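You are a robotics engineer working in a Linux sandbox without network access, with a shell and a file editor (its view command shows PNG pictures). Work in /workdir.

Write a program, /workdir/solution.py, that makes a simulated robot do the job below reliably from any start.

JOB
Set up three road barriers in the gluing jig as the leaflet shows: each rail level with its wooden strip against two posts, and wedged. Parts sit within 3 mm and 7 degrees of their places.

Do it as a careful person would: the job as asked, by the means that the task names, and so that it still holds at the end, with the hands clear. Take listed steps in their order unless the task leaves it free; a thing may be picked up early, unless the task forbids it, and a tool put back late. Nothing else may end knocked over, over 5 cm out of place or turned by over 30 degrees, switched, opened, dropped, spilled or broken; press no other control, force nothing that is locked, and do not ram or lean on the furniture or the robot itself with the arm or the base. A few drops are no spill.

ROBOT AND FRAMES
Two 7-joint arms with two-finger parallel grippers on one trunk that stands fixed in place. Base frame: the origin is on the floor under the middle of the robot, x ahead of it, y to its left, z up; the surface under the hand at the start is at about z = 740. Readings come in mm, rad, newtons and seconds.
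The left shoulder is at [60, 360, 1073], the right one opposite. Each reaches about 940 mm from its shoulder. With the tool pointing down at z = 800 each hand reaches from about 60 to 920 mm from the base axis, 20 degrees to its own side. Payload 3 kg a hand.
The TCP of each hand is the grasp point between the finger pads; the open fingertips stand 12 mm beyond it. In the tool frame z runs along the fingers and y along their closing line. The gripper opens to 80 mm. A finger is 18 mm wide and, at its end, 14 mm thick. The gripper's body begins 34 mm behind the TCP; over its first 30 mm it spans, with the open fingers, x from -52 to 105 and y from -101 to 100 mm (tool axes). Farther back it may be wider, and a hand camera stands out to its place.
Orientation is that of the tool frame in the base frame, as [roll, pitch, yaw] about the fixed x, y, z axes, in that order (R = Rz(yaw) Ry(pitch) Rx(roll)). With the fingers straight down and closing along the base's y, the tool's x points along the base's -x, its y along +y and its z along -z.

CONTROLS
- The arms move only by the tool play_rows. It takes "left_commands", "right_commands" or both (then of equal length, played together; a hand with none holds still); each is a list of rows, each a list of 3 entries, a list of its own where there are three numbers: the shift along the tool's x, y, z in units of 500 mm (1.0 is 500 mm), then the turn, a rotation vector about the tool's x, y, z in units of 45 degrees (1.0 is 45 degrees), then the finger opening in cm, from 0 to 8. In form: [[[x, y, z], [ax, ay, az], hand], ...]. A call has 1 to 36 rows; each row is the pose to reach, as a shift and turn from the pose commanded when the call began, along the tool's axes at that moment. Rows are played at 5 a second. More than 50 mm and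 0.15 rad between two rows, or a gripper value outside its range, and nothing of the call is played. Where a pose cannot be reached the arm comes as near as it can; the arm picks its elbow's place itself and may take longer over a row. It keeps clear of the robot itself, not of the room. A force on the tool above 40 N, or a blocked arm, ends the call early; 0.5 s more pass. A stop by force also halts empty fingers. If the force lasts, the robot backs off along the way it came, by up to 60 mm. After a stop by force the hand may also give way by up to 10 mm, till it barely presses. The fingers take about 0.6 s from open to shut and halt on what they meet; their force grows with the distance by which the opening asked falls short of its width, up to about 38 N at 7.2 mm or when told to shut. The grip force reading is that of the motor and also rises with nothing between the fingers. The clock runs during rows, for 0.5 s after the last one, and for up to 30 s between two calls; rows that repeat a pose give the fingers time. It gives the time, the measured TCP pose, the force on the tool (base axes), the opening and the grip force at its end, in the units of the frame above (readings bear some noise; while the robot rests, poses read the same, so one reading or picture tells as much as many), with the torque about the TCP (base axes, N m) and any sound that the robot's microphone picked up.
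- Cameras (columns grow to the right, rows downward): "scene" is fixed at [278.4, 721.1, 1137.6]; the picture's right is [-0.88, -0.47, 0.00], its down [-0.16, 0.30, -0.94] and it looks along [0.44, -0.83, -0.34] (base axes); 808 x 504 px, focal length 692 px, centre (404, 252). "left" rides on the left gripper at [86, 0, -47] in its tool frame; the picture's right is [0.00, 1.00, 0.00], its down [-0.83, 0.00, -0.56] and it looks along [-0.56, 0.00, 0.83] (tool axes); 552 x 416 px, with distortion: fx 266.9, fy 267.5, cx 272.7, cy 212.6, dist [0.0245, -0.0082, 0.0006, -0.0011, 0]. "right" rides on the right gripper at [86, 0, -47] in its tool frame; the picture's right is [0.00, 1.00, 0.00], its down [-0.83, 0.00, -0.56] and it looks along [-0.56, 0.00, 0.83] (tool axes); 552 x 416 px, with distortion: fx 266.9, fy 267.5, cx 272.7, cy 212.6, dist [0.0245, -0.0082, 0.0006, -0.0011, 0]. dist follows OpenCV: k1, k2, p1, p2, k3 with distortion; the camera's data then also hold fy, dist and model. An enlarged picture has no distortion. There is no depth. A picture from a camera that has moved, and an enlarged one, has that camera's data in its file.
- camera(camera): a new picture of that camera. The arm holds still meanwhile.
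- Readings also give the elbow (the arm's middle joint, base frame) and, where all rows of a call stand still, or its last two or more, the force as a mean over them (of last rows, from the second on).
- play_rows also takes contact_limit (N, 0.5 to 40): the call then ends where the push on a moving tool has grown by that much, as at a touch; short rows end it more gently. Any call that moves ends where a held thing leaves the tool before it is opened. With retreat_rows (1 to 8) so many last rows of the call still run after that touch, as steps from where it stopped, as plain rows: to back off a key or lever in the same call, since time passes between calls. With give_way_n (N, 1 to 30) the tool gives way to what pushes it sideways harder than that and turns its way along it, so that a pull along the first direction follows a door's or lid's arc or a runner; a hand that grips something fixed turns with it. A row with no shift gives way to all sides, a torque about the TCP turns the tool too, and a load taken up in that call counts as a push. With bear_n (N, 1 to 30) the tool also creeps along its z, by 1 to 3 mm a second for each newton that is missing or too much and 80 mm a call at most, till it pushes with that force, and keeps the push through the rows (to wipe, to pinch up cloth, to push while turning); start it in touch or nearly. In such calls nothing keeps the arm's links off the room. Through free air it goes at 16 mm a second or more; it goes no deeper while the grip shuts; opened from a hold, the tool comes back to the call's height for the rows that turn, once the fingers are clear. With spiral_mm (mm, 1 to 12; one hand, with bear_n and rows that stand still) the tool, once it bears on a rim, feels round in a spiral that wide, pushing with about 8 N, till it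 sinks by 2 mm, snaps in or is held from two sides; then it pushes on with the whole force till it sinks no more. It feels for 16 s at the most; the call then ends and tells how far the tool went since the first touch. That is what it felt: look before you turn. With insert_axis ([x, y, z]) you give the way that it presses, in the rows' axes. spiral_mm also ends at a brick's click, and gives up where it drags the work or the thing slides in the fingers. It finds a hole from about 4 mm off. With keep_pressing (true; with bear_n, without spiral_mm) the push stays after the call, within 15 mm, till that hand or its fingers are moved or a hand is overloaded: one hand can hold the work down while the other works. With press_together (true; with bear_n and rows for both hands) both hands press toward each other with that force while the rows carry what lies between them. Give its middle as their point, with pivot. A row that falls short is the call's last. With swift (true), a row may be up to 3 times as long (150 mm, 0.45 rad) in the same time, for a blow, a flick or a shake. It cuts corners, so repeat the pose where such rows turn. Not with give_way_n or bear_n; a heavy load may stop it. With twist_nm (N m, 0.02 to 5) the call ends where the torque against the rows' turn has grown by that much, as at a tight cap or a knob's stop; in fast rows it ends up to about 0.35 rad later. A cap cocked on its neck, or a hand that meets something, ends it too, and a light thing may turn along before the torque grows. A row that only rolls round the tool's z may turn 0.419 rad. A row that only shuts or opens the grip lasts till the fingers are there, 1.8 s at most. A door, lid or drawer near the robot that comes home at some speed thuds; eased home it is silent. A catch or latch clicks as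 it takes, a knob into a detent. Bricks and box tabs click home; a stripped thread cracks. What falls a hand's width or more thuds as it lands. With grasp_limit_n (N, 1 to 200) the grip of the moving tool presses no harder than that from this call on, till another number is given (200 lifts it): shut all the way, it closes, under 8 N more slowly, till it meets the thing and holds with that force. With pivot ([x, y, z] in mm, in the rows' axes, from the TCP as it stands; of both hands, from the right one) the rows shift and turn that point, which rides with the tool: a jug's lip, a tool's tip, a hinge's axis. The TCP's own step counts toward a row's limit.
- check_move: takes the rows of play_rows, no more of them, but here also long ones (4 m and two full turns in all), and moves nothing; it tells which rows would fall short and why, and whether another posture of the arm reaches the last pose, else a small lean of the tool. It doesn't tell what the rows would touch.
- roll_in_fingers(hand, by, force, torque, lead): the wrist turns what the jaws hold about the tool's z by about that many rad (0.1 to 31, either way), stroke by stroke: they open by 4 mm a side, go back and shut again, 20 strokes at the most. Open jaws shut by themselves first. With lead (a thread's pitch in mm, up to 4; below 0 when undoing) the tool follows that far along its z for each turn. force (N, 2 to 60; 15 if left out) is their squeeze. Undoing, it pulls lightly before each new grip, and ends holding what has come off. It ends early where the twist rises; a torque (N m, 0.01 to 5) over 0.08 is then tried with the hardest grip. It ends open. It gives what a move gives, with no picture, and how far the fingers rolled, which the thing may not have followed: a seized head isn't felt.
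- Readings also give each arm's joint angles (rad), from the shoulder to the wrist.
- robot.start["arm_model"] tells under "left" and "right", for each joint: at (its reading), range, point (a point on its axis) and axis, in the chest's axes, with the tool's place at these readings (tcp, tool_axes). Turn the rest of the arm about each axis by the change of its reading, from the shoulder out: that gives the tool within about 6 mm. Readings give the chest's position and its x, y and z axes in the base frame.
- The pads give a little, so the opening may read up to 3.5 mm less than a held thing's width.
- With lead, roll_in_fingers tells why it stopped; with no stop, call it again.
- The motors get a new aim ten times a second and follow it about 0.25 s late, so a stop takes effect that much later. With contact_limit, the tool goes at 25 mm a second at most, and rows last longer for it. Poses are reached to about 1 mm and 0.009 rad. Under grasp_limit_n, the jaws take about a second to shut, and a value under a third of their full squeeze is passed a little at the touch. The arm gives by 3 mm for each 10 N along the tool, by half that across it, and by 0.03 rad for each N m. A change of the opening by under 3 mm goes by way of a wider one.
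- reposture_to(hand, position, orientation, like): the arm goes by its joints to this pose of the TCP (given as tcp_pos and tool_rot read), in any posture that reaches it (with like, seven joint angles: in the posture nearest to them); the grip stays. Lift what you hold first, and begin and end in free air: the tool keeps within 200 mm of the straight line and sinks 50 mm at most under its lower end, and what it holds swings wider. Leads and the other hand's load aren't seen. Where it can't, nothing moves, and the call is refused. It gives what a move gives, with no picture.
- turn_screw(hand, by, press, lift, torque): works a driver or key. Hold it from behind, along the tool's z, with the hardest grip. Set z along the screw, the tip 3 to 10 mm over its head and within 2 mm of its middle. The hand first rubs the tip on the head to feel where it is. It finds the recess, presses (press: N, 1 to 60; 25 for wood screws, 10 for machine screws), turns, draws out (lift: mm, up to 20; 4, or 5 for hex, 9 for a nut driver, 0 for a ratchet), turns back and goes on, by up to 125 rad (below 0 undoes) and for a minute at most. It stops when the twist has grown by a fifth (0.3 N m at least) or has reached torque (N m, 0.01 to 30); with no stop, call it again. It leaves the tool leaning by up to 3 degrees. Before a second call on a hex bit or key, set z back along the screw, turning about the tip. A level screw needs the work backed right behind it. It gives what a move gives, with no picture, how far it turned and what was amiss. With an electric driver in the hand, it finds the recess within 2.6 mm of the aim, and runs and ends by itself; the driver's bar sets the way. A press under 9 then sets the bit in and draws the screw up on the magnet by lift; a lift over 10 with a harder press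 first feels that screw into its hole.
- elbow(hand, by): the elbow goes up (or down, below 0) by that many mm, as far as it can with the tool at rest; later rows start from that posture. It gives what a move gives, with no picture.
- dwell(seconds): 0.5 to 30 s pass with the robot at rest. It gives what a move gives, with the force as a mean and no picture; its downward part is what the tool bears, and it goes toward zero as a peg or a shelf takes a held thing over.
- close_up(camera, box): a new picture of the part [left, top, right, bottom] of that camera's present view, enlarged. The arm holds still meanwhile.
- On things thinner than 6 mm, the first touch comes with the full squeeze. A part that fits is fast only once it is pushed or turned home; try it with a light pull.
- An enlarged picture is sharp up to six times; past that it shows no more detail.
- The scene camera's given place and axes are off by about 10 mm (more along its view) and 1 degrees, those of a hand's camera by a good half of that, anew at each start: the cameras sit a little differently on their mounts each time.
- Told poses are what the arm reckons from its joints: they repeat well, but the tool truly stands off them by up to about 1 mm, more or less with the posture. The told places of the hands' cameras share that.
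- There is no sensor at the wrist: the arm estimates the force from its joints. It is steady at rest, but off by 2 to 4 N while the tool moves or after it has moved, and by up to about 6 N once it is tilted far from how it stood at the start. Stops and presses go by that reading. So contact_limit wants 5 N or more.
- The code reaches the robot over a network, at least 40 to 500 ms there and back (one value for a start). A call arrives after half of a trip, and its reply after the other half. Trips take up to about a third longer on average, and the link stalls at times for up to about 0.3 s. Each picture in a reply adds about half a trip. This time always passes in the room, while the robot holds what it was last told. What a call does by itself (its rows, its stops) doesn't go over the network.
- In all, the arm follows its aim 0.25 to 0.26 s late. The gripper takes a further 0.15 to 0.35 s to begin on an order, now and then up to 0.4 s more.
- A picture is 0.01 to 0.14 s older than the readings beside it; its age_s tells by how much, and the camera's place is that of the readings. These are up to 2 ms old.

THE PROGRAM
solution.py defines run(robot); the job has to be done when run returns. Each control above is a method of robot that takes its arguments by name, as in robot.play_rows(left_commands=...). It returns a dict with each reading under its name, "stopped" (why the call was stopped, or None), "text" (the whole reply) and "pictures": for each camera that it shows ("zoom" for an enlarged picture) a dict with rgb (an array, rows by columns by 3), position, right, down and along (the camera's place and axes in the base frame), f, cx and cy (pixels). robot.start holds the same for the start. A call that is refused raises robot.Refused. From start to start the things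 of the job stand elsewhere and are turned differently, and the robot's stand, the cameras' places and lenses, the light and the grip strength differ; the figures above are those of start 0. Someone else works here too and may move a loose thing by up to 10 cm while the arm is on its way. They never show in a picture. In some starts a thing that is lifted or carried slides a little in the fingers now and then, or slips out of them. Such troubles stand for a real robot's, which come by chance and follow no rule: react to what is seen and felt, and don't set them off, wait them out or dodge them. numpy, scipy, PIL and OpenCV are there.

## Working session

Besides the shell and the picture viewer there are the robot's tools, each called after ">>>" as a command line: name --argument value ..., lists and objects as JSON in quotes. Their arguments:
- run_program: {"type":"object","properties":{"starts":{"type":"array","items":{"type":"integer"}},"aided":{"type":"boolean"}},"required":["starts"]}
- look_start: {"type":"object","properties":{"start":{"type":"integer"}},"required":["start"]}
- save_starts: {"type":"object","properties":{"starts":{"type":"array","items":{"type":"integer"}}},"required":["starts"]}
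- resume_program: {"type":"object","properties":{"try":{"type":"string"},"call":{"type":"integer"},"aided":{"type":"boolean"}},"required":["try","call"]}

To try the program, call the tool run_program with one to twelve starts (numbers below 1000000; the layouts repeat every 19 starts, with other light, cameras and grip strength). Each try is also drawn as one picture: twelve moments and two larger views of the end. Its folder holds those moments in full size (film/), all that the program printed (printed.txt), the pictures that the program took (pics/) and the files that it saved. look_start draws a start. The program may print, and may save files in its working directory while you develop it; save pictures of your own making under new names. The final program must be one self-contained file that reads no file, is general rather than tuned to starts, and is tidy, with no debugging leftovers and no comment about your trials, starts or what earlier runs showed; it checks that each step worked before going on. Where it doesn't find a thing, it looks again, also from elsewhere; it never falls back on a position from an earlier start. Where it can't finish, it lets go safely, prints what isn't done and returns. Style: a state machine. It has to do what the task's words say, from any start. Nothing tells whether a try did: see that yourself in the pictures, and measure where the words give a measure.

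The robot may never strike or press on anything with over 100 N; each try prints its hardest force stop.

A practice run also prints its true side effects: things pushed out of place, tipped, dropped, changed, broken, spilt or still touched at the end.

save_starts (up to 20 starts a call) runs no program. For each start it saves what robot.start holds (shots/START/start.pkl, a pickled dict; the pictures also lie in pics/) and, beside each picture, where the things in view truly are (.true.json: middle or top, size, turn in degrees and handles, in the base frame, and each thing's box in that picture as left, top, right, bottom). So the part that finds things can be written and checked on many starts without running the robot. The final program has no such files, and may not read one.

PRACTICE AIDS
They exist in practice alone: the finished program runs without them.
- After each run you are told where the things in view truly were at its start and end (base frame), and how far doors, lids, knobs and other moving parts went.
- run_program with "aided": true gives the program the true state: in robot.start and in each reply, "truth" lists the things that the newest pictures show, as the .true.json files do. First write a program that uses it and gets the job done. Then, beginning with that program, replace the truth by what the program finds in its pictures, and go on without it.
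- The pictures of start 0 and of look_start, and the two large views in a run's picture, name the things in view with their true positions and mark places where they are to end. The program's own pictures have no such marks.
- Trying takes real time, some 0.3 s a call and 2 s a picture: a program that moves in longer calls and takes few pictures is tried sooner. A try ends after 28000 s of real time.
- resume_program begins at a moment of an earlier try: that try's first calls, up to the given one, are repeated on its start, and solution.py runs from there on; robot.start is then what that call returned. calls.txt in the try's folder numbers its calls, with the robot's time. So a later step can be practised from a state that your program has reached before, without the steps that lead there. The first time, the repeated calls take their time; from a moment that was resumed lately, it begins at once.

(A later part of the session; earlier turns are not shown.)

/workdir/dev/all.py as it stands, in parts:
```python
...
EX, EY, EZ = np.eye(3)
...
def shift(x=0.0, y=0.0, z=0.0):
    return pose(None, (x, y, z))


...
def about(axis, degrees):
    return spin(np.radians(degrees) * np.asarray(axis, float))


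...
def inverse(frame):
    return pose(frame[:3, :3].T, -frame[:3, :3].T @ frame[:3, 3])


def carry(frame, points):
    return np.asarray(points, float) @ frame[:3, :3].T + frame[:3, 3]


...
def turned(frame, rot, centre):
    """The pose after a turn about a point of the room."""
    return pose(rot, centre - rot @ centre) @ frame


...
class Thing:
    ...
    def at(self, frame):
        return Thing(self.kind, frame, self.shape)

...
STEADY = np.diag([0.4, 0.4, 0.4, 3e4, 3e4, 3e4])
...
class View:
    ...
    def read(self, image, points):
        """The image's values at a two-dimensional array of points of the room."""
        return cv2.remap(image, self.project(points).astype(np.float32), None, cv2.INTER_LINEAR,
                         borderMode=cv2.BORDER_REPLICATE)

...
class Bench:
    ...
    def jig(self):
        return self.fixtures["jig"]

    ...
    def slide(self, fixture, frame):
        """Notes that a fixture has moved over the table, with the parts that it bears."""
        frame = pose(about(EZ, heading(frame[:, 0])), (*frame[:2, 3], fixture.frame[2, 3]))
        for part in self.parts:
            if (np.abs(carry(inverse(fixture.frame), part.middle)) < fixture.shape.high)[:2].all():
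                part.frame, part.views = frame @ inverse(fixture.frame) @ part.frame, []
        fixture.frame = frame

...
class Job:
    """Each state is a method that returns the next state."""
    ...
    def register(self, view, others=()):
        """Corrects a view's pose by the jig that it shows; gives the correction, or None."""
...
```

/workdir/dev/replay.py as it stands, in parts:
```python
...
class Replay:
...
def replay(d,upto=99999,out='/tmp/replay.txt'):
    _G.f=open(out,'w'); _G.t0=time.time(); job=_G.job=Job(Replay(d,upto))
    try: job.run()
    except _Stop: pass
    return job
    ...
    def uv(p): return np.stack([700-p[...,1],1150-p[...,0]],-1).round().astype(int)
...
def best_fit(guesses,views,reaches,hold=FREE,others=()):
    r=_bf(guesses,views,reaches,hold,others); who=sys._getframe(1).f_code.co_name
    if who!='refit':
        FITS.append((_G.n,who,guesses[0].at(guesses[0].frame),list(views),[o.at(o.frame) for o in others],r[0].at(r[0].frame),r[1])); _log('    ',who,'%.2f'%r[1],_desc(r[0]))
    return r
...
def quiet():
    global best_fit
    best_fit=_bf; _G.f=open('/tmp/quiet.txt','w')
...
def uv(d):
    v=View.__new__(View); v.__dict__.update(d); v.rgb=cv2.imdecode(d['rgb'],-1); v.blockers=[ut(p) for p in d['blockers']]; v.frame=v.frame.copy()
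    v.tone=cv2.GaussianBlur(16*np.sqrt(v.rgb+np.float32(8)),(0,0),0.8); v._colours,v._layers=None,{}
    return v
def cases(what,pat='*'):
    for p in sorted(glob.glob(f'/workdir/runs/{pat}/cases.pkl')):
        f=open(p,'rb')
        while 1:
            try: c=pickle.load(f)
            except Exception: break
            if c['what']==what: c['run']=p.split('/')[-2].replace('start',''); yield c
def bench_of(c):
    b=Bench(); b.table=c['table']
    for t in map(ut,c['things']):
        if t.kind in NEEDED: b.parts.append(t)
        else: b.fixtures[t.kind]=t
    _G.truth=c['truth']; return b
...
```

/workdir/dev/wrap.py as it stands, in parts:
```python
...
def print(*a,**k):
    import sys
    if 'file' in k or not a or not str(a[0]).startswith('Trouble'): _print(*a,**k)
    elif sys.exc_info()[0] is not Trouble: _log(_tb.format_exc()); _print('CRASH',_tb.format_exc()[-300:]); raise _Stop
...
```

```bash
cd /workdir; cat src/c_vision.py; cat dev/replay.py
```

```text
# ---------------------------------------------------------------- pictures

COLOURS = ("red", "blue", "dark", "wood", "paper")

# How stiffly a fit is tied to its first pose: three shifts, then three turns.
FREE = np.diag([0.02, 0.02, 0.02, 5.0, 5.0, 5.0])
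FLAT = np.diag([0.02, 0.02, 1e5, 1e9, 1e9, 5.0])
SLIDING = np.diag([0.4, 0.4, 400, 3e7, 3e7, 3e3])
STEADY = np.diag([0.4, 0.4, 0.4, 3e4, 3e4, 3e4])
UNTURNED = np.diag([0.02, 0.02, 0.02, 1e9, 1e9, 1e9])


def ramp(values, zero, one):
    return np.clip((values - zero) / (one - zero), 0, 1)


def camera_pose(picture):
    u, _, v = np.linalg.svd(np.array([picture["right"], picture["down"], picture["along"]]).T)
    return pose(u @ v, picture["position"])


def colour_cast(rgb):
    """The tint of the grey bench in a picture."""
    pixels = cv2.blur(rgb, (5, 5))[::4, ::4].reshape(-1, 3) + 1.0
    tints = (pixels / pixels.mean(1, keepdims=True))[pixels.mean(1) > 60]
    cast = np.ones(3)
    for width in (0.25, 0.1, 0.05):
        near = np.abs(tints - cast).max(1) < width
        cast = np.median(tints[near], axis=0) if near.any() else cast
    return cast


class View:
    """An undistorted picture with its camera's pose and the parts of the robot that were in the way."""

    def __init__(self, picture, hand, mount, cast, blockers):
        self.hand, self.cast, self.blockers = hand, cast, blockers
        self.rgb, self.f = np.asarray(picture["rgb"], np.uint8), float(picture["f"])
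        self.centre = np.array([picture["cx"], picture["cy"]]) - 0.5
        if "dist" in picture:
            plain, lens = (np.array([[self.f, 0, self.centre[0]], [0, f, self.centre[1]], [0, 0, 1]])
                           for f in (self.f, picture["fy"]))
            maps = cv2.initUndistortRectifyMap(lens, np.array(picture["dist"], float), None, plain,
                                               self.rgb.shape[1::-1], cv2.CV_32FC1)
            self.rgb = cv2.remap(self.rgb, *maps, cv2.INTER_LINEAR, borderMode=cv2.BORDER_REPLICATE)
        self.size = np.array(self.rgb.shape[1::-1])
        self.told = camera_pose(picture)
        self.frame = self.told @ mount
        self.tone = cv2.GaussianBlur(16 * np.sqrt(self.rgb + np.float32(8)), (0, 0), 0.8)
        self._colours, self._layers = None, {}

    @property
    def eye(self):
        return self.frame[:3, 3]

    def without_blockers(self):
        self.blockers = []
        return self

    def project(self, points):
        seen = (points - self.eye) @ self.frame[:3, :3]
        return self.centre + self.f * seen[..., :2] / np.maximum(seen[..., 2:], 1e-3)

    def scale(self, points):
        """Pixels for each mm at these points."""
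        return self.f / np.maximum((points - self.eye) @ self.frame[:3, 2], 20.0)

    def covers(self, pixels, border=3):
        return ((pixels > border) & (pixels < self.size - 1 - border)).all(-1)

    def ground(self, pixels, height):
        """Where the rays through these pixels come down to a height."""
        flat = (np.asarray(pixels, float) - self.centre) / self.f
        rays = flat @ self.frame[:3, :2].T + self.frame[:3, 2]
        return self.eye + rays * (height - self.eye[2]) / np.minimum(rays[..., 2:], -0.05)

    def read(self, image, points):
        """The image's values at a two-dimensional array of points of the room."""
        return cv2.remap(image, self.project(points).astype(np.float32), None, cv2.INTER_LINEAR,
                         borderMode=cv2.BORDER_REPLICATE)

    def open_to(self, points, others=()):
        """Which points lie in the picture with nothing known in front of them."""
        clear = self.covers(self.project(points))
        for things, grow in ((self.blockers, 0.8), (others, -0.4)):
            for thing in things:
                if clear.any():
                    clear[clear] = ~thing.hides(points[clear], self.eye, grow)
        return clear

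    @property
    def colours(self):
        """For each material, how much each pixel looks like it, from 0 to 255."""
        if self._colours is None:
            r, g, b = cv2.split(cv2.GaussianBlur(self.rgb / self.cast.astype(np.float32), (0, 0), 0.8))
            light, warmth = np.percentile(g[::4, ::4], 70), (r - b) / (r + b + 40)
            redness, yellowness = (r - g) / (r + g + 30), (g - b) / (np.abs(r - b) + 10)
            greenness = ramp((g - np.maximum(r, b)) / (g + 30), 0.04, 0.1)
            masks = {
                "red": ramp(redness, 0.18, 0.3) * ramp(redness - yellowness, 0.1, 0.18),
                "blue": ramp(warmth, -0.17, -0.27),
                "dark": ramp(r / light, 0.58, 0.3) * ramp(np.abs(warmth), 0.34, 0.22) * (1 - greenness),
                "wood": ramp(warmth, 0.08, 0.13) * ramp(redness, 0.3, 0.22) * ramp(redness, -0.02, 0.0),
                "paper": ramp(g / light, 0.85, 1.1) * ramp(warmth, 0.0, 0.02) * ramp(warmth, 0.13, 0.09),
                "cloth": np.maximum(greenness, ramp(redness, 0.17, 0.24) * ramp(redness - yellowness, 0.16, 0.1)),
            }
            self._colours = {name: (255 * mask).astype(np.uint8) for name, mask in masks.items()}
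        return self._colours

    def layers(self, shrink):
        """A smaller stack of images: edges in eight directions, then the materials' colours."""
        if shrink not in self._layers:
            size = tuple(int(n) for n in np.round(self.size / shrink))
            tone = cv2.resize(self.tone, size, interpolation=cv2.INTER_AREA)
            dx, dy = (cv2.Sobel(tone, -1, *order, scale=0.125) for order in ((1, 0), (0, 1)))
            cos, sin = (dx * dx - dy * dy).sum(2), 2 * (dx * dy).sum(2)
            power = np.hypot(cos, sin) + 1e-6
            edges = [np.maximum((cos * np.cos(angle) + sin * np.sin(angle)) / power, 0) ** 3 * power / (power + 50)
                     for angle in np.arange(8, dtype=np.float32) * np.float32(np.pi / 4)]
            edges = [cv2.blur(cv2.dilate(edge, np.ones((3, 3))), (3, 3)) for edge in edges]
            colours = [cv2.resize(self.colours[name], size, interpolation=cv2.INTER_AREA) / np.float32(255)
                       for name in COLOURS]
            stack = np.array(edges + colours, np.float32)
            stack[:, cv2.resize(self.outline(self.blockers), size) > 0] = 0.25
            stack[:, [0, -1]] = stack[:, :, [0, -1]] = 0.25
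            self._layers = {shrink: stack}
        return self._layers[shrink]

    def outline(self, things, grow=1):
        """A mask of the pixels that these things cover."""
        mask = np.zeros(self.rgb.shape[:2], np.uint8)
        for thing in things:
            for solid in thing.shape.solids:
                corners = carry(thing.frame, solid.corners)
                if ((corners - self.eye) @ self.frame[:3, 2]).min() > 5:
                    cv2.fillConvexPoly(mask, cv2.convexHull(self.project(corners).round().astype(np.int32)), 1)
        return cv2.dilate(mask, np.ones((2 * grow + 1, 2 * grow + 1), np.uint8))


class Edges:
    """The points on a thing's edges that face a camera, and the material that shows to either side."""

    def __init__(self, thing, view, gap, most=10000):
        shape, eye = thing.shape, carry(inverse(thing.frame), view.eye)
        chosen = np.argsort(np.arange(len(shape.points)) * 0.618034 % 1)[:most]
        points, along = shape.points[chosen], shape.along[chosen]
        across = cross(along, unit(points - eye))
        facing = (np.linalg.norm(across, axis=1) > 0.25) & ~shape.hides(points, eye)
        points, along, across = points[facing], along[facing], unit(across[facing])
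        self.sides = np.stack([shape.shows(points + way * gap * across, eye) for way in (-1, 1)], axis=1)
        self.points = carry(thing.frame, points)
        self.along, self.across = along @ thing.frame[:3, :3].T, across @ thing.frame[:3, :3].T
        self.view, self.gap = view, gap
        self.colours = [name for name in COLOURS if name in shape.materials]

    def keep(self, chosen):
        self.points, self.along, self.across, self.sides = (
            values[chosen] for values in (self.points, self.along, self.across, self.sides))

    @property
    def probes(self):
        return self.points[:, None] + self.gap * np.array([[-1], [1]]) * self.across[:, None]

    @property
    def weights(self):
        """Outlines count fully, creases less, and those of the rail's rounded faces hardly."""
        creases = np.where(np.isin(self.sides[:, 0], ("blue", "brown")), 0.08, 0.4)
        return np.where(self.sides[:, 0] != self.sides[:, 1], 1.0, creases)

    def search(self, reach):
        """How far across each edge the picture's best matching edge lies, in mm, and its strength."""
        view, pixel = self.view, 1 / self.view.scale(self.points)[:, None]
        half = int(max(3, reach / np.median(pixel)))
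        steps = np.arange(-half - 2, half + 3)
        lines = self.points[:, None] + (steps * pixel)[..., None] * self.across[:, None]
        tone = sum(view.read(view.tone, lines + (way * pixel * self.along)[:, None]) for way in (-2, 0, 2)) / 3
        slope = np.linalg.norm(tone[:, 2:] - tone[:, :-2], axis=2) / 2
        before, here, after = slope[:, :-2], slope[:, 1:-1], slope[:, 2:]
        merit = (here >= before) * (here > after) * here / (here + 8) * np.exp(-(steps[2:-2] / half) ** 2)
        for name in self.colours:
            way = np.diff((self.sides == name).astype(int), axis=1)
            share = view.read(view.colours[name], lines) / 255
            merit = merit * np.where(way != 0, 0.3 + np.maximum(way * (share[:, 4:] - share[:, :-4]), -0.25), 1)
        best = np.arange(len(merit)), merit.argmax(1)
        nudge = (before[best] - after[best]) / np.minimum(2 * (before[best] - 2 * here[best] + after[best]), -1e-6)
        return (steps[2:-2][best[1]] + np.clip(nudge, -0.5, 0.5)) * pixel[:, 0], here[best] * (merit[best] > 0)


def measure(thing, view, reach, others=()):
    """Edge points in the thing's frame, the normals of the planes in which the camera sees them, and weights."""
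    edges = Edges(thing, view, 1.2 / view.scale(thing.middle))
    edges.keep(view.open_to(edges.points, others))
    if len(edges.points) < 5:
        return np.zeros((0, 3)), np.zeros((0, 3)), np.zeros(0)
    offsets, strengths = edges.search(reach)
    normals = unit(cross(edges.along, edges.points + offsets[:, None] * edges.across - view.eye))
    return carry(inverse(thing.frame), edges.points), normals, edges.weights * ramp(strengths, 2.0, 6.0)


def fit(thing, views, reaches, hold=FREE, others=()):
    """The thing, moved so that its edges lie on those in the views; hold ties it to its present pose."""
    first, frame = thing, thing.frame
    for reach in reaches:
        parts = []
        for view in views:
            points, normals, weights = measure(thing.at(frame), view, reach, others)
            blur = np.hypot(0.12, 0.45 / view.scale(carry(frame, points)))
            parts.append((points, normals, normals @ view.eye, weights * (0.2 / blur) ** 2, blur))
        points, normals, offsets, weights, blur = (np.concatenate(values) for values in zip(*parts))
        for width in (1.0, 0.5, 0.25, 0.15):
            placed, middle = carry(frame, points), carry(frame, thing.shape.middle)
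            errors = (placed * normals).sum(1) - offsets
            trust = weights / (1 + (errors / np.maximum(width * reach, blur)) ** 2)
            slopes = np.hstack([normals, cross(placed - middle, normals)])
            gone = np.r_[middle - first.middle, rotvec(frame[:3, :3] @ first.frame[:3, :3].T)]
            step = np.linalg.solve((slopes.T * trust) @ slopes + hold + 10 * FREE,
                                   -(slopes.T * trust) @ errors - hold @ gone)
            frame = shift(*step[:3]) @ turned(frame, spin(step[3:]), middle)
    return thing.at(frame)


def judge(thing, views, others=()):
    """How well the views bear a thing out (0 to 1), and the largest share of it that one of them shows."""
    merits, shares = [], []
    for view in views:
        pixel = 1 / view.scale(thing.middle)
        edges = Edges(thing, view, max(0.6, 1.5 * pixel))
        clear = view.open_to(edges.points, others)
        if clear.sum() < 10:
            continue
        edges.keep(clear)
        offsets, strengths = edges.search(1.2)
        found = ramp(strengths, 1.5, 4.0) * np.exp(-(offsets / (0.35 + pixel)) ** 2)
        looks = np.concatenate([view.read(view.colours[name], edges.probes)[edges.sides == name] / 255
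                                for name in edges.colours] + [[0.5]])
        merits.append(np.average(found, weights=edges.weights) * ramp(looks.mean(), 0.05, 0.65))
        shares.append(clear.mean())
    return (np.average(merits, weights=shares), max(shares)) if shares else (0.0, 0.0)


def sweep(kind, views, turns, spots, slack, resting=False, count=4):
    """Tries a shape in every turn with its middle at (or, resting, above) every spot; gives the best matches."""
    shape, found = SHAPES[kind], []
    centre = spots.mean(0)
    for turn in turns:
        lift = -EZ * ((shape.corners - shape.middle) @ turn[2]).min() * resting
        thing, merit = Thing(kind, pose(turn, centre + lift - turn @ shape.middle)), 0
        for view in views:
            stack = view.layers(max(1.0, round(2 * slack * float(view.scale(centre)) / 1.5) / 2))
            edges = Edges(thing, view, slack, 220)
            run = view.project(edges.points + 0.1 * edges.along) - view.project(edges.points)
            layers = [np.round(np.arctan2(run[:, 0], -run[:, 1]) / (np.pi / 8)).astype(int) % 8]
            points, weights = [edges.points], [edges.weights / max(edges.weights.sum(), 1)]
            own = max(np.isin(edges.sides, edges.colours).sum(), 1)
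            for name in edges.colours:
                inside = (edges.sides == name).ravel()
                points.append(edges.probes.reshape(-1, 3))
                layers.append(np.full(len(inside), 8 + COLOURS.index(name)))
                weights.append(np.where(inside, 1, -0.5 * inside.sum() / max((~inside).sum(), 1)) / own)
            merit = merit + read_layers(view, stack, np.vstack(points), np.concatenate(layers),
                                        spots - centre) @ np.concatenate(weights).astype(np.float32)
        found.append((merit.max(), thing.at(shift(*spots[merit.argmax()] - centre) @ thing.frame)))
    return [thing for _, thing in sorted(found, key=lambda pair: -pair[0])[:count]]


def read_layers(view, stack, points, layers, moves):
    """For each move of the points, what each point's own layer holds where the point is seen."""
    size = np.array(stack.shape[:0:-1])
    zoom = size / view.size
    lens = np.vstack([np.c_[np.diag(view.f * zoom), (view.centre + 0.5) * zoom], EZ]) @ view.frame[:3, :3].T
    own, moved_by = (lens @ (points - view.eye).T).astype(np.float32), (lens @ moves.T).astype(np.float32)
    seen = own[:, None] + moved_by[:, :, None]
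    depth = np.maximum(seen[2], 1)
    column, row = (np.clip(seen[k] / depth, 0, size[k] - 1).astype(np.int32) for k in (0, 1))
    return stack.ravel()[(layers.astype(np.int32) * np.int32(size[1]) + row) * np.int32(size[0]) + column]


def grid(centre, reach, step, axes=np.eye(3)):
    """Spots around a centre, as far as the reach along each axis."""
    return centre + block(*(step * np.arange(-(r // step), r // step + 1) for r in reach)) @ axes


def yaws(rests, angles):
    return [about(EZ, angle) @ rest for rest in rests for angle in angles]


def better(*findings):
    return max(findings, key=lambda finding: finding[1])


def end_shift(rail, views, others):
    """How far a rail has to go along its length to end where its colours end."""
    tips = rail.shape.skin[np.abs(rail.shape.skin[:, 1]) > 65][::3]
    probes = np.vstack([tips, tips + 40 * np.sign(tips) * EY])
    shifts = np.arange(-38.0, 39)
    merits = -0.15 * np.abs(shifts)
    for view in views:
        points = probes[view.open_to(carry(rail.frame, probes), others)]
        if len(points):
            eye = carry(inverse(rail.frame), view.eye)
            shown = np.array([rail.shape.shows(points - y * EY, eye - y * EY) for y in shifts])
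            for name, weight in (("blue", 1.0), ("dark", 0.5)):
                own = view.outline([thing for thing in others if name in thing.shape.materials]) == 0
                votes = own * (view.colours[name] / np.float32(255) - np.float32(0.4))
                merits += weight * (shown == name) @ view.read(votes, carry(rail.frame, points)[None])[0]
    return shifts[merits.argmax()]


def best_fit(guesses, views, reaches, hold=FREE, others=()):
    """Fits each guess; gives the best result and its merit."""
    fitted = [fit(guess, views, reaches, hold, others) for guess in guesses]
    best, merit = better(*((thing, judge(thing, views, others)[0]) for thing in fitted))
    slid = end_shift(best, views, others) if best.kind == "rail" and merit > 0.3 else 0
    if abs(slid) > 1:
        other = fit(best.at(best.frame @ shift(y=slid)), views, (2, 1, 0.6), hold, others)
        other_merit = judge(other, views, others)[0]
        if other_merit > merit - 0.06:
            return other, other_merit
    return best, merit


"""replay a recorded run: exec this, then job=replay('runs/xxx', upto=N); hooks log to /tmp/replay.txt"""
exec(open('/workdir/dev/lib.py').read())
STOP_AT=''
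exec(compile(open('/workdir/dev/wrap.py').read(),'/workdir/dev/wrap.py','exec'))
def load(d):
    f=open(d+'/rec.pkl','rb'); start=pickle.load(f); calls=[]
    try:
        while 1: calls.append(pickle.load(f))
    except Exception: pass
    return start,calls
def decode(o): return dict(o,pictures={c:dict(p,rgb=cv2.imdecode(p['rgb'],-1)) for c,p in o['pictures'].items()})
class Replay:
    class Refused(Exception): pass
    def __init__(s,d,upto): s.start,s.calls=load(d); s.upto=min(upto,len(s.calls)); _G.n=0; _G.truth=s.start.get('truth',[])
    def __getattr__(s,name):
        def call(**k):
            if _G.n>=s.upto: raise _Stop
            n,k0,o=s.calls[_G.n]
            if n!=name: print('diverged at',_G.n,n,name); raise _Stop
            _G.n+=1; _G.truth=o.get('truth',_G.truth)
            return decode(o)
        return call
def replay(d,upto=99999,out='/tmp/replay.txt'):
    _G.f=open(out,'w'); _G.t0=time.time(); job=_G.job=Job(Replay(d,upto))
    try: job.run()
    except _Stop: pass
    return job
import copy
def save(job,name):
    r=job.rig.robot; job.rig.robot=None; pickle.dump(job,open(f'/tmp/{name}.job','wb')); job.rig.robot=r
def restore(name): return pickle.load(open(f'/tmp/{name}.job','rb'))
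def crop(v,im,P,half=70):
    c=v.project(np.array(P,float)).round().astype(int); h2=half*3//4
    c=np.clip(c,(half,h2),v.size-(half,h2)); return cv2.resize(im[c[1]-h2:c[1]+h2,c[0]-half:c[0]+half],(552,416),interpolation=cv2.INTER_CUBIC)
def plan_map(job,things=(),size=1.0):
    """top view: cloth heights and things"""
    b=job.bench; W,H=1400,900; im=np.full((H,W,3),255,np.uint8)
    def uv(p): return np.stack([700-p[...,1],1150-p[...,0]],-1).round().astype(int)
    c=b.cloth[np.argsort(b.cloth[:,2])]
    for p in c:
        col=cv2.applyColorMap(np.uint8([[(p[2]-b.table)/170*255]]),cv2.COLORMAP_JET)[0,0][::-1].tolist(); u=uv(p)
        cv2.rectangle(im,tuple(u-4),tuple(u+3),col,-1)
    for t in b.things()+list(things):
        u=uv(carry(t.frame,t.shape.points if len(t.shape.points)>150 else t.shape.skin)); u=u[(u>=0).all(1)&(u<(W,H)).all(1)]; im[u[:,1],u[:,0]]=0
    return im
FITS=[]
_bf2=best_fit
def best_fit(guesses,views,reaches,hold=FREE,others=()):
    r=_bf(guesses,views,reaches,hold,others); who=sys._getframe(1).f_code.co_name
    if who!='refit':
        FITS.append((_G.n,who,guesses[0].at(guesses[0].frame),list(views),[o.at(o.frame) for o in others],r[0].at(r[0].frame),r[1])); _log('    ',who,'%.2f'%r[1],_desc(r[0]))
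    return r
def keep_fits(name,ns):
    F=[f for f in FITS if f[0] in ns]
    for f in F:
        for v in f[3]: v._layers={}
    pickle.dump(F,open(f'/tmp/{name}.fits','wb'))
def get_fits(name):
    F=pickle.load(open(f'/tmp/{name}.fits','rb'))
    for f in F:
        for t in [f[2],f[5]]+f[4]: t.shape=SHAPES[t.kind]
        for v in f[3]: v._colours=None
    return F
def quiet():
    global best_fit
    best_fit=_bf; _G.f=open('/tmp/quiet.txt','w')
_CASES[0]=False
_SH=dict(SHAPES,finger=FINGER,gripper=GRIPPER)
def ut(p): return Thing(p[0],p[1].copy(),_SH[p[0]])
def uv(d):
    v=View.__new__(View); v.__dict__.update(d); v.rgb=cv2.imdecode(d['rgb'],-1); v.blockers=[ut(p) for p in d['blockers']]; v.frame=v.frame.copy()
    v.tone=cv2.GaussianBlur(16*np.sqrt(v.rgb+np.float32(8)),(0,0),0.8); v._colours,v._layers=None,{}
    return v
def cases(what,pat='*'):
    for p in sorted(glob.glob(f'/workdir/runs/{pat}/cases.pkl')):
        f=open(p,'rb')
        while 1:
            try: c=pickle.load(f)
            except Exception: break
            if c['what']==what: c['run']=p.split('/')[-2].replace('start',''); yield c
def bench_of(c):
    b=Bench(); b.table=c['table']
    for t in map(ut,c['things']):
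        if t.kind in NEEDED: b.parts.append(t)
        else: b.fixtures[t.kind]=t
    _G.truth=c['truth']; return b
def true_of(c,t):
    L=[u for u in c['truth'] if _KINDS.get(u['name'])==t.kind]
    return min(L,key=lambda u:np.linalg.norm(u['centre']-t.middle)) if L else dict(centre=[0,0,0],tilt=0,yaw=0)
```

```bash
cd /workdir; cat dev/wrap.py; cat dev/lib.py; cat src/a_geom.py | sed -n 1,190p
```

```text
# ======== development harness
import pickle as _pk, time as _tm, traceback as _tb, zlib as _zl
np.set_printoptions(suppress=True, precision=2, linewidth=220)
_KINDS={'large barrier post':'post','large barrier rail':'rail','red wedge':'wedge','finished sample barrier':'sample','gluing jig':'jig','post board':'post board','rail board':'rail board','barrier leaflet':'leaflet'}
class _Stop(BaseException): pass
class _G: f=None; n=0; t0=0; truth=[]; job=None; t=0
def _log(*a): print('%3d %4.0f'%(_G.n,_tm.time()-_G.t0),*a,file=_G.f,flush=True)
def _desc(t):
    if t is None: return 'None'
    s='%s %s tilt %.1f yaw %.1f'%(t.kind,t.middle.round(1),tilt(t.frame),heading(t.frame[:,1])-90)
    c=[(np.linalg.norm(np.array(u['centre'])-t.middle),i) for i,u in enumerate(_G.truth) if _KINDS.get(u['name'])==t.kind]
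    if c:
        u=_G.truth[min(c)[1]]; s+=' | true d %.1f tilt %s yaw %s'%(min(c)[0],u['tilt'],u['yaw']+90)
    return s
class _Rec:
    def __init__(s,r):
        s.r=r; s.start=r.start; s.Refused=r.Refused; s.f=open('rec.pkl','wb'); _pk.dump(dict(r.start),s.f); _G.truth=r.start.get('truth',[])
    def __getattr__(s,name):
        def call(**k):
            out=getattr(s.r,name)(**k); _G.n+=1; _G.truth=out.get('truth',_G.truth)
            o=dict(out); o['pictures']={c:dict(p,rgb=cv2.imencode('.png',p['rgb'])[1]) for c,p in out.get('pictures',{}).items()}
            _pk.dump((name,k,o),s.f); s.f.flush()
            if out.get('stopped') and 'as was asked' not in out['stopped']: _log('STOP',out['stopped'][:110])
            if name=='elbow': _log('ELBOW',k['hand'],out[k['hand']+'_elbow'],np.round(out[k['hand']+'_joint angles'],1),np.round(out[k['hand']+'_tcp_pos']))
            for l in out.get('text','').split('\n'):
                if name!='elbow' and ('sound' in l or 'short' in l or 'reach' in l): _log('SAID',l[:160])
            return out
        return call
def _hook(cls,name,fmt,before=False):
    f=getattr(cls,name)
    def g(self,*a,**k):
        if before: _log(fmt(self,*a))
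        r=f(self,*a,**k)
        if not before:
            m=fmt(self,r,*a)
            if m: _log('  ',m)
        return r
    g.__name__=name; setattr(cls,name,g)
def _state(n):
    def fmt(self):
        if n==STOP_AT: raise _Stop
        p=self.plan
        return n.upper()+(' %s %s cost %.0f grip %s w%.0f open %.0f lean %.0f place %s goal %s%s'%(p.hand,_desc(p.part),p.cost,p.grip.frame[:3,3].round(0),p.grip.width,p.opening,180-tilt(p.part.frame@p.grip.frame),p.place,p.goal[:3,3].round(0),' HANDOVER' if p.taker else '') if n=='fetch' else '')
    return fmt
for _n in 'calibrate find_fixtures survey search choose clear_before_jig draw_jig fetch hand_over set_down set_in verify inspect recover take_stock put_away unload finish'.split(): hasattr(Job,_n) and _hook(Job,_n,_state(_n),True)
_bf=best_fit
def best_fit(guesses,views,*a,**k):
    r=_bf(guesses,views,*a,**k)
    import sys
    who=sys._getframe(1).f_code.co_name
    if who not in('refit','tried','find_in') and not(who=='look_over_jig' and r[1]<.1) and not(who=='sight_jig' and r[1]>.6): _log('    ',who,'%.2f'%r[1],_desc(r[0]),'moved %.1f %.1f'%miss(r[0].kind,r[0].frame,guesses[0].frame))
    return r
_hook(Bench,'recognise',lambda s,r,kind,v,p,*a:'recognise %s at %s: %.2f %s'%(kind,p.mean(0).round(),r[1],_desc(r[0])))
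_hook(Bench,'find_in',lambda s,r,seat,*a:r[1]>.1 and (r[1]<.68 or not sits_at(r[0],seat.frame)) and 'find_in %.2f %s'%(r[1],_desc(r[0])))
_hook(Job,'measure_load',lambda s,r,v:'load %d %.2f %s'%(len(v),judge(r,v,s.bench.things())[0],_desc(r)))
_hook(Job,'recheck',lambda s,r,h,p:'recheck %s %.2f %s'%(r,judge(p,p.views[-1:],s.bench.things(p))[0],_desc(p)))
_hook(Rig,'feel',lambda s,r,h,g,l:'feel %s %s short %s F %s w %.1f'%(h,r and s.readings['stopped'][:60],(s.reading(h)-g[-1])[:3,3].round(1),s.force(h),s.width(h)))
_hook(Rig,'shut',lambda s,r,h:'shut %s -> %.1f F %s grip %s'%(h,s.width(h),s.force(h),s.readings[h+'_grasp_force']))
_hook(Rig,'untwist',lambda s,r,h:'untwist %s q %s off %.1f %.1f'%(h,np.round(s.readings[h+'_joint angles'],1),*apart(s.aims[h],UNTWIST_AT[h])))
_hook(Job,'settle_doubts',lambda s:'   doubts '+'; '.join(_desc(p) for p in s.bench.parts if p.doubtful),True)
_ti=Trouble.__init__
def _tinit(s,m): _log('TROUBLE',m); _ti(s,m)
Trouble.__init__=_tinit
_print=print
def print(*a,**k):
    import sys
    if 'file' in k or not a or not str(a[0]).startswith('Trouble'): _print(*a,**k)
    elif sys.exc_info()[0] is not Trouble: _log(_tb.format_exc()); _print('CRASH',_tb.format_exc()[-300:]); raise _Stop
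def run(robot):
    _G.f=open('log.txt','w'); _G.t0=_tm.time(); job=_G.job=Job(_Rec(robot))
    try: job.run()
    except _Stop: pass
    except Exception: _log(_tb.format_exc()); print('CRASH',_tb.format_exc()[-300:])
    for t in job.bench.things(): _log('END',_desc(t),job.bench.place_of(t))
    for h,m in job.rig.mounts.items(): _log('mount',h,m[:3,3],np.degrees(rotvec(m[:3,:3])))
    print('real s',round(_tm.time()-_G.t0),'troubles',job.troubles,'wall',round(job.bench.wall))
# ---- cases for offline benchmarks
_CASES=[None]
def _pt(t): return (t.kind,t.frame.copy())
def _pv(v): return dict(hand=v.hand,cast=v.cast,blockers=[_pt(t) for t in v.blockers],rgb=cv2.imencode('.png',v.rgb)[1],f=v.f,centre=v.centre,size=v.size,told=v.told,frame=v.frame.copy(),tool=v.tool.copy())
def _case(what,job,**k):
    if _CASES[0] is None: _CASES[0]=open('cases.pkl','wb')
    if _CASES[0]: _pk.dump(dict(k,what=what,n=_G.n,truth=_G.truth,table=job.bench.table,things=[_pt(t) for t in job.bench.things()]),_CASES[0]); _CASES[0].flush()
def _tap(name,fn):
    f=getattr(Job,name)
    def g(self,*a,**k):
        fn(self,*a); return f(self,*a,**k)
    g.__name__=name; setattr(Job,name,g)
_tap('measure_load',lambda s,views:_case('load',s,views=[_pv(v) for v in views],load=_pt(s.load)))
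_z=Rig.zoom
def _zoom(self,hand,points,*a):
    import sys
    v=_z(self,hand,points,*a); fr=sys._getframe(1); who=fr.f_code.co_name; L=fr.f_locals
    if who=='recheck': _case(who,_G.job,views=[_pv(v)],index=_G.job.bench.things().index(L['part']),old=[_pv(u) for u in L['part'].views[-2:]])
    if who=='make_out': _case(who,_G.job,views=[_pv(v)],patch=points,kinds=L['kinds'])
    if who=='look_over_jig': _case(who,_G.job,views=[_pv(v)])
    return v
Rig.zoom=_zoom
def _clock(s):
    if _tm.time()-_G.t0>3000: _print('DEV TIME LIMIT'); raise _Stop
_tap('choose',_clock); _tap('recover',_clock)
import sys,glob,pickle,time,os
exec(compile(''.join(open(f).read() for f in sorted(glob.glob(os.environ.get('SRC','/workdir/src')+'/*.py'))),'/workdir/dev/all.py','exec'))
open('/workdir/dev/all.py','w').write(''.join(open(f).read() for f in sorted(glob.glob(os.environ.get('SRC','/workdir/src')+'/*.py'))))
np.set_printoptions(suppress=True,precision=2,linewidth=200)
_dense={}
def draw(v,things,txt='',col=(0,255,255)):
    im=v.rgb.copy()
    for t in things:
        if id(t.shape) not in _dense: _dense[id(t.shape)]=Shape([(s.corners,s.material) for s in t.shape.solids],.3 if t.shape.radius<120 else 1.5,30)
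        sh=_dense[id(t.shape)]
        p=sh.points[~sh.hides(sh.points,carry(inverse(t.frame),v.eye))]
        uv=v.project(carry(t.frame,p)); uv=uv[v.covers(uv,1)].round().astype(int)
        im[uv[:,1],uv[:,0]]=col
    cv2.putText(im,txt,(3,14),0,.5,(255,255,0))
    return im
def show(ims,cols=3,scale=1,out='/tmp/m.png'):
    ims=[cv2.resize(i if i.ndim==3 else np.dstack([i]*3),(int(552*scale),int(416*scale)),interpolation=cv2.INTER_AREA) for i in ims]
    while len(ims)%cols: ims.append(ims[0]*0)
    cv2.imwrite(out,np.vstack([np.hstack(ims[i:i+cols]) for i in range(0,len(ims),cols)])[...,::-1])
KINDS={'large barrier post':'post','large barrier rail':'rail','red wedge':'wedge','finished sample barrier':'sample','gluing jig':'jig','post board':'post board','rail board':'rail board','barrier leaflet':'leaflet'}
def truths(s):
    seen={}
    for d in pickle.load(open(f'/workdir/runs/006_start{s}/log.pkl','rb')):
        for t in d['truth']:
            if 'centre' in t: seen[(t['name'],tuple(round(c/4) for c in t['centre']))]=t
    return list(seen.values())
def as_thing(t):
    k=KINDS[t['name']]; R=about(EZ,t['yaw']+90); th=Thing(k,pose(R,np.array(t['centre'])-R@SHAPES[k].middle)); th.tilt=t['tilt']
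    if not t['tilt'] and k!='rail': th.frame[2,3]=t['foot_top_z'][0]
    return th
def old_mount(s,h):
    P=pickle.load(open(f'/workdir/runs/006_start{s}/cal.pk','rb')); h=h[0]
    return pose(spin(np.array([P[h+k] for k in 'abc'])/200),[P[h+k] for k in 'xyz'])
"""Sets up three road barriers in the gluing jig: six posts, three rails, three wedges.

Every part is found by fitting its solid model to the hand cameras' pictures, carried by a
grasp that is checked against a model of the bench, measured again in the fingers, set in
by touch and looked at once more before the state machine goes on.
Lengths are in mm; a pose is a 4 x 4 matrix.
"""
import itertools
from collections import namedtuple
from contextlib import suppress

import cv2
import numpy as np
from scipy.optimize import least_squares
from scipy.spatial import ConvexHull, cKDTree
from scipy.spatial.transform import Rotation

# ---------------------------------------------------------------- poses

EX, EY, EZ = np.eye(3)


def pose(rot=None, at=(0, 0, 0)):
    out = np.eye(4)
    if rot is not None:
        out[:3, :3] = rot
    out[:3, 3] = at
    return out


def shift(x=0.0, y=0.0, z=0.0):
    return pose(None, (x, y, z))


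def spin(vector):
    """The rotation matrix of a rotation vector."""
    return cv2.Rodrigues(np.asarray(vector, float))[0]


def about(axis, degrees):
    return spin(np.radians(degrees) * np.asarray(axis, float))


def rotvec(rot):
    return Rotation.from_matrix(rot).as_rotvec()


def inverse(frame):
    return pose(frame[:3, :3].T, -frame[:3, :3].T @ frame[:3, 3])


def carry(frame, points):
    return np.asarray(points, float) @ frame[:3, :3].T + frame[:3, 3]


def unit(vector):
    return vector / np.maximum(np.linalg.norm(vector, axis=-1, keepdims=True), 1e-12)


def cross(a, b):
    return a[..., [1, 2, 0]] * b[..., [2, 0, 1]] - a[..., [2, 0, 1]] * b[..., [1, 2, 0]]


def apart(a, b):
    """How far two poses lie apart, in mm and degrees."""
    cosine = (np.sum(a[:3, :3] * b[:3, :3]) - 1) / 2
    return np.linalg.norm(a[:3, 3] - b[:3, 3]), np.degrees(np.arccos(np.clip(cosine, -1, 1)))


def heading(vector):
    return np.degrees(np.arctan2(vector[1], vector[0]))


def turned(frame, rot, centre):
    """The pose after a turn about a point of the room."""
    return pose(rot, centre - rot @ centre) @ frame


# ---------------------------------------------------------------- solid models

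def block(xs, ys, zs):
    return np.array(list(itertools.product(xs, ys, zs)), float)


def prism(profile, axis, ends):
    """A convex profile drawn out along an axis."""
    return np.array([np.insert(np.array(p, float), axis, end) for p in profile for end in ends])


class Solid:
    """A convex piece of one material."""

    def __init__(self, corners, material):
        self.corners, self.material = corners, material
        planes = ConvexHull(corners).equations
        self.planes = planes[np.sort(np.unique(planes.round(4) + 0.0, axis=0, return_index=True)[1])]
        self.touching = np.abs(corners @ self.planes[:, :3].T + self.planes[:, 3]) < 1e-3

    def edges(self):
        shared = self.touching.astype(int) @ self.touching.T
        return list(zip(*np.nonzero(np.triu(shared, 1) >= 2)))

    def skin(self, step):
        """Points spread over all faces."""
        points = [self.corners]
        for i, j in self.edges():
            count = int(np.linalg.norm(self.corners[j] - self.corners[i]) / step) + 2
            points.append(np.linspace(self.corners[i], self.corners[j], count))
        for plane, on in zip(self.planes, self.touching.T):
            rim = self.corners[on]
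            u = unit(rim[1] - rim[0])
            axes = np.array([u, cross(plane[:3], u)])
            flat = (rim - rim[0]) @ axes.T
            grid = block(*(np.arange(lo + step / 2, hi, step) for lo, hi in zip(flat.min(0), flat.max(0))), [0])
            if len(grid):
                grid = rim[0] + grid[:, :2] @ axes
                points.append(grid[(grid @ self.planes[:, :3].T + self.planes[:, 3]).max(1) < 1e-3])
        return np.vstack(points)


class Shape:
    """A union of convex solids, with sample points on the edges that a camera can see."""

    def __init__(self, pieces, step, skin_step=3.0, most=60):
        self.solids = [Solid(*piece) for piece in pieces]
        self.materials = np.array([s.material for s in self.solids])
        self.corners = np.vstack([s.corners for s in self.solids])
        self.low, self.high = self.corners.min(0), self.corners.max(0)
        self.middle = (self.low + self.high) / 2
        self.radius = np.linalg.norm(self.high - self.middle)
        self.box = block(*zip(self.low, self.high))
        self.planes = np.vstack([s.planes for s in self.solids]).astype(np.float32)
        self.first = np.cumsum([0] + [len(s.planes) for s in self.solids[:-1]])
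        self._sample_edges(step, most)
        skin = np.vstack([s.skin(skin_step) for s in self.solids])
        self.skin = skin[np.unique((skin / min(skin_step / 2, 1.5)).round(), axis=0, return_index=True)[1]]

    def gaps(self, points):
        """For each point and solid, about how far the point lies outside it."""
        heights = points.astype(np.float32) @ self.planes[:, :3].T + self.planes[:, 3]
        return np.maximum.reduceat(heights, self.first, axis=1)

    def _sample_edges(self, step, most):
        ends, shares, base = [], [], 0
        for solid in self.solids:
            for i, j in solid.edges():
                length = np.linalg.norm(solid.corners[j] - solid.corners[i])
                count = min(int(np.ceil((length / step) ** 0.8)), most) if length > min(1.5 * step, 2.2) else 0
                ends += [(base + i, base + j)] * count
                shares += [(k + 0.7) / (count + 0.4) for k in range(count)]
            base += len(solid.corners)
        ends, shares = np.array(ends), np.array(shares)[:, None]
        a, b = self.corners[ends[:, 0]], self.corners[ends[:, 1]]
        points, along = a + shares * (b - a), unit(b - a)
        u = unit(cross(along, np.array([0.31, 0.57, 0.76])))
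        v = cross(along, u)
        names = np.unique(self.materials, return_inverse=True)[1]
        ring = []
        for angle in np.linspace(0, 2 * np.pi, 24, endpoint=False):
            gaps = self.gaps(points + 0.15 * (np.cos(angle) * u + np.sin(angle) * v))
            ring.append(np.where(gaps.min(1) < 0, names[gaps.argmin(1)], -1))
        ring = np.array(ring)
        filled = (ring >= 0).sum(0)
        mixed = ((ring >= 0) & (ring != ring.max(0))).any(0)
        keep = (filled < 23) & (mixed | (np.abs(filled - 12) > 1))
        self.points, self.along = points[keep], along[keep]
        self.ends, self.shares = ends[keep], shares[keep]

    def _spans(self, points, eye, grow):
        """Where the rays from the eye enter and leave each solid; 1 is at the point."""
        normals, offsets = self.planes[:, :3], self.planes[:, 3] - np.float32(grow)
        start = normals @ eye.astype(np.float32) + offsets
        rate = (points - eye).astype(np.float32) @ normals.T
        rate[np.abs(rate) < 1e-6] = 1e-6
        when = -start / rate
        return (np.maximum.reduceat(np.where(rate < 0, when, 0), self.first, axis=1),
                np.minimum.reduceat(np.where(rate > 0, when, 9), self.first, axis=1))

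    def hides(self, points, eye, grow=-0.04):
        """Which of the points this shape hides from the eye; all in its own frame."""
        enter, leave = self._spans(points, eye, grow)
        return (enter < np.minimum(leave, 1)).any(1)

    def shows(self, points, eye):
        """The material that the eye sees in the direction of each point, or an empty name."""
        enter, leave = self._spans(points, eye, 0.0)
        enter[enter >= leave] = 9
        return np.where(enter.min(1) < 9, self.materials[enter.argmin(1)], "")
```

```bash
cd /workdir; for s in 11 17; do echo == $s; grep -n -A14 "DRAW_JIG" runs/021_start$s/log.txt | cut -c1-170 | head -50; done
```

```text
== 11
85:150  143 DRAW_JIG
86-156  150      register 0.87 jig [789.5 -18.6 766.9] tilt 0.2 yaw -0.1 | true d 4.2 tilt 0 yaw 0.0 moved 0.6 0.2
87-158  152    feel right False short [0.7 0.3 0.4] F [-1.1  0.7  0.2] w 48.0
88-160  154    shut right -> 33.8 F [-3.6 -1.1  1.5] grip 40.6
89-161  156    feel right False short [ 3.4 -2.3 -0.2] F [ 7.   1.6 -0.9] w 34.1
90-163  158    feel right False short [ 0.2 -0.3 -0.6] F [-0.2 -2.  -2.9] w 42.0
91-165  159 INSPECT
92-170  164    untwist left q [ 0.1 -0.  -0.   2.1 -0.   1.  -0.4] off 0.8 0.1
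93-172  166      look_over_jig 0.55 jig [749.8 -20.7 766.3] tilt 0.1 yaw -0.1 | true d 4.8 tilt 0 yaw 0.0 moved 2.4 0.1
94-179  172      look_over_jig 0.55 jig [749.1 -20.5 766.9] tilt 0.0 yaw -0.1 | true d 5.8 tilt 0 yaw 0.0 moved 1.8 0.1
95-179  172      register 0.69 jig [752.  -21.1 765.8] tilt 0.1 yaw -0.1 | true d 3.1 tilt 0 yaw 0.0 moved 2.4 0.2
96-179  172      register 0.73 jig [751.9 -20.7 766.8] tilt 0.0 yaw -0.3 | true d 4.2 tilt 0 yaw 0.0 moved 2.1 0.0
97-179  173 CHOOSE
98-179  175 FETCH right post [632.8 183.1 759.5] tilt 0.0 yaw 58.2 | true d 0.5 tilt 0 yaw 238.0 cost 13 grip [ 0.  2. 33.] w22 open 36 lean 30 place 0 goal [826. -91. 75
99-182  178      update 0.88 post [631.8 183.8 759.5] tilt 0.0 yaw 58.2 | true d 1.5 tilt 0 yaw 238.0 moved 1.3 0.0
== 17
88:160  155 DRAW_JIG
89-165  162      register 0.88 jig [ 789.9 -168.8  765.5] tilt 0.1 yaw 0.1 | true d 2.8 tilt 0 yaw 0.0 moved 0.5 0.1
90-167  164    feel right False short [ 0.3 -0.6  0. ] F [-0.9  1.6 -0.2] w 48.0
91-169  167    shut right -> 33.8 F [-0.9  1.7  0. ] grip 26.0
92-170  169    feel right False short [ 3.5 -1.4  0.3] F [8.9 1.3 0.2] w 33.8
93-172  171    feel right False short [ 0.5 -0.  -0.1] F [-0.1  0.4 -1.9] w 42.0
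94-174  173 INSPECT
95-178  177    untwist left q [ 0.2 -0.  -0.1  2.1  0.   1.  -0.4] off 0.6 0.3
96-180  179      look_over_jig 0.47 jig [ 749.6 -169.9  766. ] tilt 0.1 yaw 0.0 | true d 7.1 tilt 0 yaw 0.0 moved 1.3 0.1
97-185  186      look_over_jig 0.43 jig [ 750.  -169.9  765.7] tilt 0.1 yaw 0.0 | true d 6.7 tilt 0 yaw 0.0 moved 1.5 0.1
98-186  186      track 0.45 jig [ 750.2 -169.9  765.9] tilt 0.0 yaw 0.0 | true d 6.6 tilt 0 yaw 0.0 moved 1.6 0.1
99-187  188      register 0.49 jig [ 750.9 -170.   766.1] tilt 0.1 yaw -0.2 | true d 6.0 tilt 0 yaw 0.0 moved 0.6 0.1
100-187  189      register 0.76 jig [ 755.5 -170.3  765.7] tilt 0.0 yaw -0.2 | true d 2.9 tilt 0 yaw 0.0 moved 4.6 0.1
101-187  189      register 0.76 jig [ 755.5 -170.3  765.6] tilt 0.1 yaw -0.3 | true d 2.8 tilt 0 yaw 0.0 moved 0.1 0.0
102-187  190      register 0.47 jig [ 751.1 -170.   765.4] tilt 0.1 yaw -0.2 | true d 5.5 tilt 0 yaw 0.0 moved 1.0 0.1
```

```bash
cd /workdir; cat > dev/b_reg.py <<'EOF'
exec(open('/workdir/dev/replay.py').read())
quiet()
rng=np.random.default_rng(int(sys.argv[1])); pat=sys.argv[2]
res=[]
for k,c in enumerate(cases('look_over_jig',pat)):
    if k%3!=int(sys.argv[1])%3: continue
    b=bench_of(c); job=Job.__new__(Job); job.bench=b
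    v=uv(c['views'][0])
    G=[b.jig.at(shift(x,y,0)@b.jig.frame) for x in(-6,-3,0,3,6) for y in (-3,0,3)]
    ref,m=best_fit(G,[v],(2,1,.8),STEADY,b.parts); ref,m=best_fit([ref],[v],(1.5,1,.8),STEADY,b.parts)
    if m<.5: continue
    for rep in range(2):
        b=bench_of(c); job.bench=b; v=uv(c['views'][0])
        d=rng.uniform(2,12); a=rng.uniform(0,360); F=shift(*d*about(EZ,a)[0])@turned(ref.frame,about(EZ,rng.uniform(-1.5,1.5)),ref.middle)
        b.slide(b.jig,ref.frame); b.slide(b.jig,F)
        t=time.time(); fix=job.register(v); t=time.time()-t
        e=99 if fix is None else np.abs(carry(inverse(fix)@b.jig.frame,b.jig.shape.box*.6)-carry(ref.frame,b.jig.shape.box*.6)).max()
        res.append((e,t,m))
        if e>1.2: print(c['run'],c['n'],'m %.2f d %.1f a %.0f e %.1f'%(m,d,a,e))
r=np.array(res); print(len(r),'bad',(r[:,0]>1.2).sum(),'time',r[:,1].mean().round(2),'merit pct',np.percentile(r[:,2],[0,10,50,90]).round(2))
EOF
export OMP_NUM_THREADS=1; python3 dev/b_reg.py 0 '021*' > /tmp/a.txt 2>&1 & python3 dev/b_reg.py 1 '019*' > /tmp/b.txt 2>&1; wait; cat /tmp/a.txt /tmp/b.txt
```

```text
42 bad 0 time 1.48 merit pct [0.68 0.73 0.75 0.84]
24 bad 0 time 1.42 merit pct [0.69 0.7  0.77 0.85]
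```

```bash
cd /workdir; cat runs/01[89]*/log.txt runs/021*/log.txt | grep " track " | awk '{k=$5; if($6=="board")k=$5"_"$6; print k,$4}' | sort | awk '{a[$1]=a[$1]" "$2} END{for(k in a){n=split(a[k],b," "); print k,n,b[1],b[2],b[3],b[int(n*.1)+1],b[int(n/2)],b[n]}}'; grep -n "find_in" runs/021_start1[17]/log.txt | cut -c1-150 | head -30; grep -n "PERCHES" -B3 -A8 src/b_models.py | head -70
```

```text
rail_board 45 0.61 0.62 0.63 0.63 0.70 0.79
post_board 40 0.66 0.66 0.66 0.67 0.71 0.82
jig 47 0.45 0.58 0.58 0.59 0.64 0.71
sample 25 0.68 0.69 0.70 0.70 0.73 0.78
runs/021_start11/log.txt:336:461  519    find_in 0.71 post [827.2  48.9 778. ] tilt 6.9 yaw -0.3 | true d 2.8 tilt 0 yaw 180.0
99-          + [("rail", shift(x + RAIL_X, 0, JIG_TOP + RAIL_Z)) for x in ROWS[::-1]]
100-          + [("wedge", shift(x + WEDGE_X, 0, JIG_TOP)) for x in ROWS[::-1]])
101-# How a part may come to rest short of its seat, in the frame of its place.
102:PERCHES = {
103-    "post": [shift(z=4)] + [turned(np.eye(4), about(axis, 7), 19.6 * cross(axis, EZ)) for axis in (EX, EY, -EX, -EY)],
104-    "rail": [shift(z=5), shift(z=12)] + [turned(np.eye(4), about(EX, 3.4 * way), -105 * way * EY) for way in (-1, 1)],
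105-    "wedge": [shift(z=z) for z in (4, 9, 14)],
106-}
107-HOLDERS = ([("post board", "wedge", shift(x, -75, BOARD_TOP)) for x in WEDGE_HOLDERS]
108-           + [("rail board", "rail", shift(x, 0, BOARD_TOP + 16.5)) for x in RAIL_HOLDERS])
109-
110-# The gripper in the tool frame; a finger's y counts outward from the face of its pad.
```

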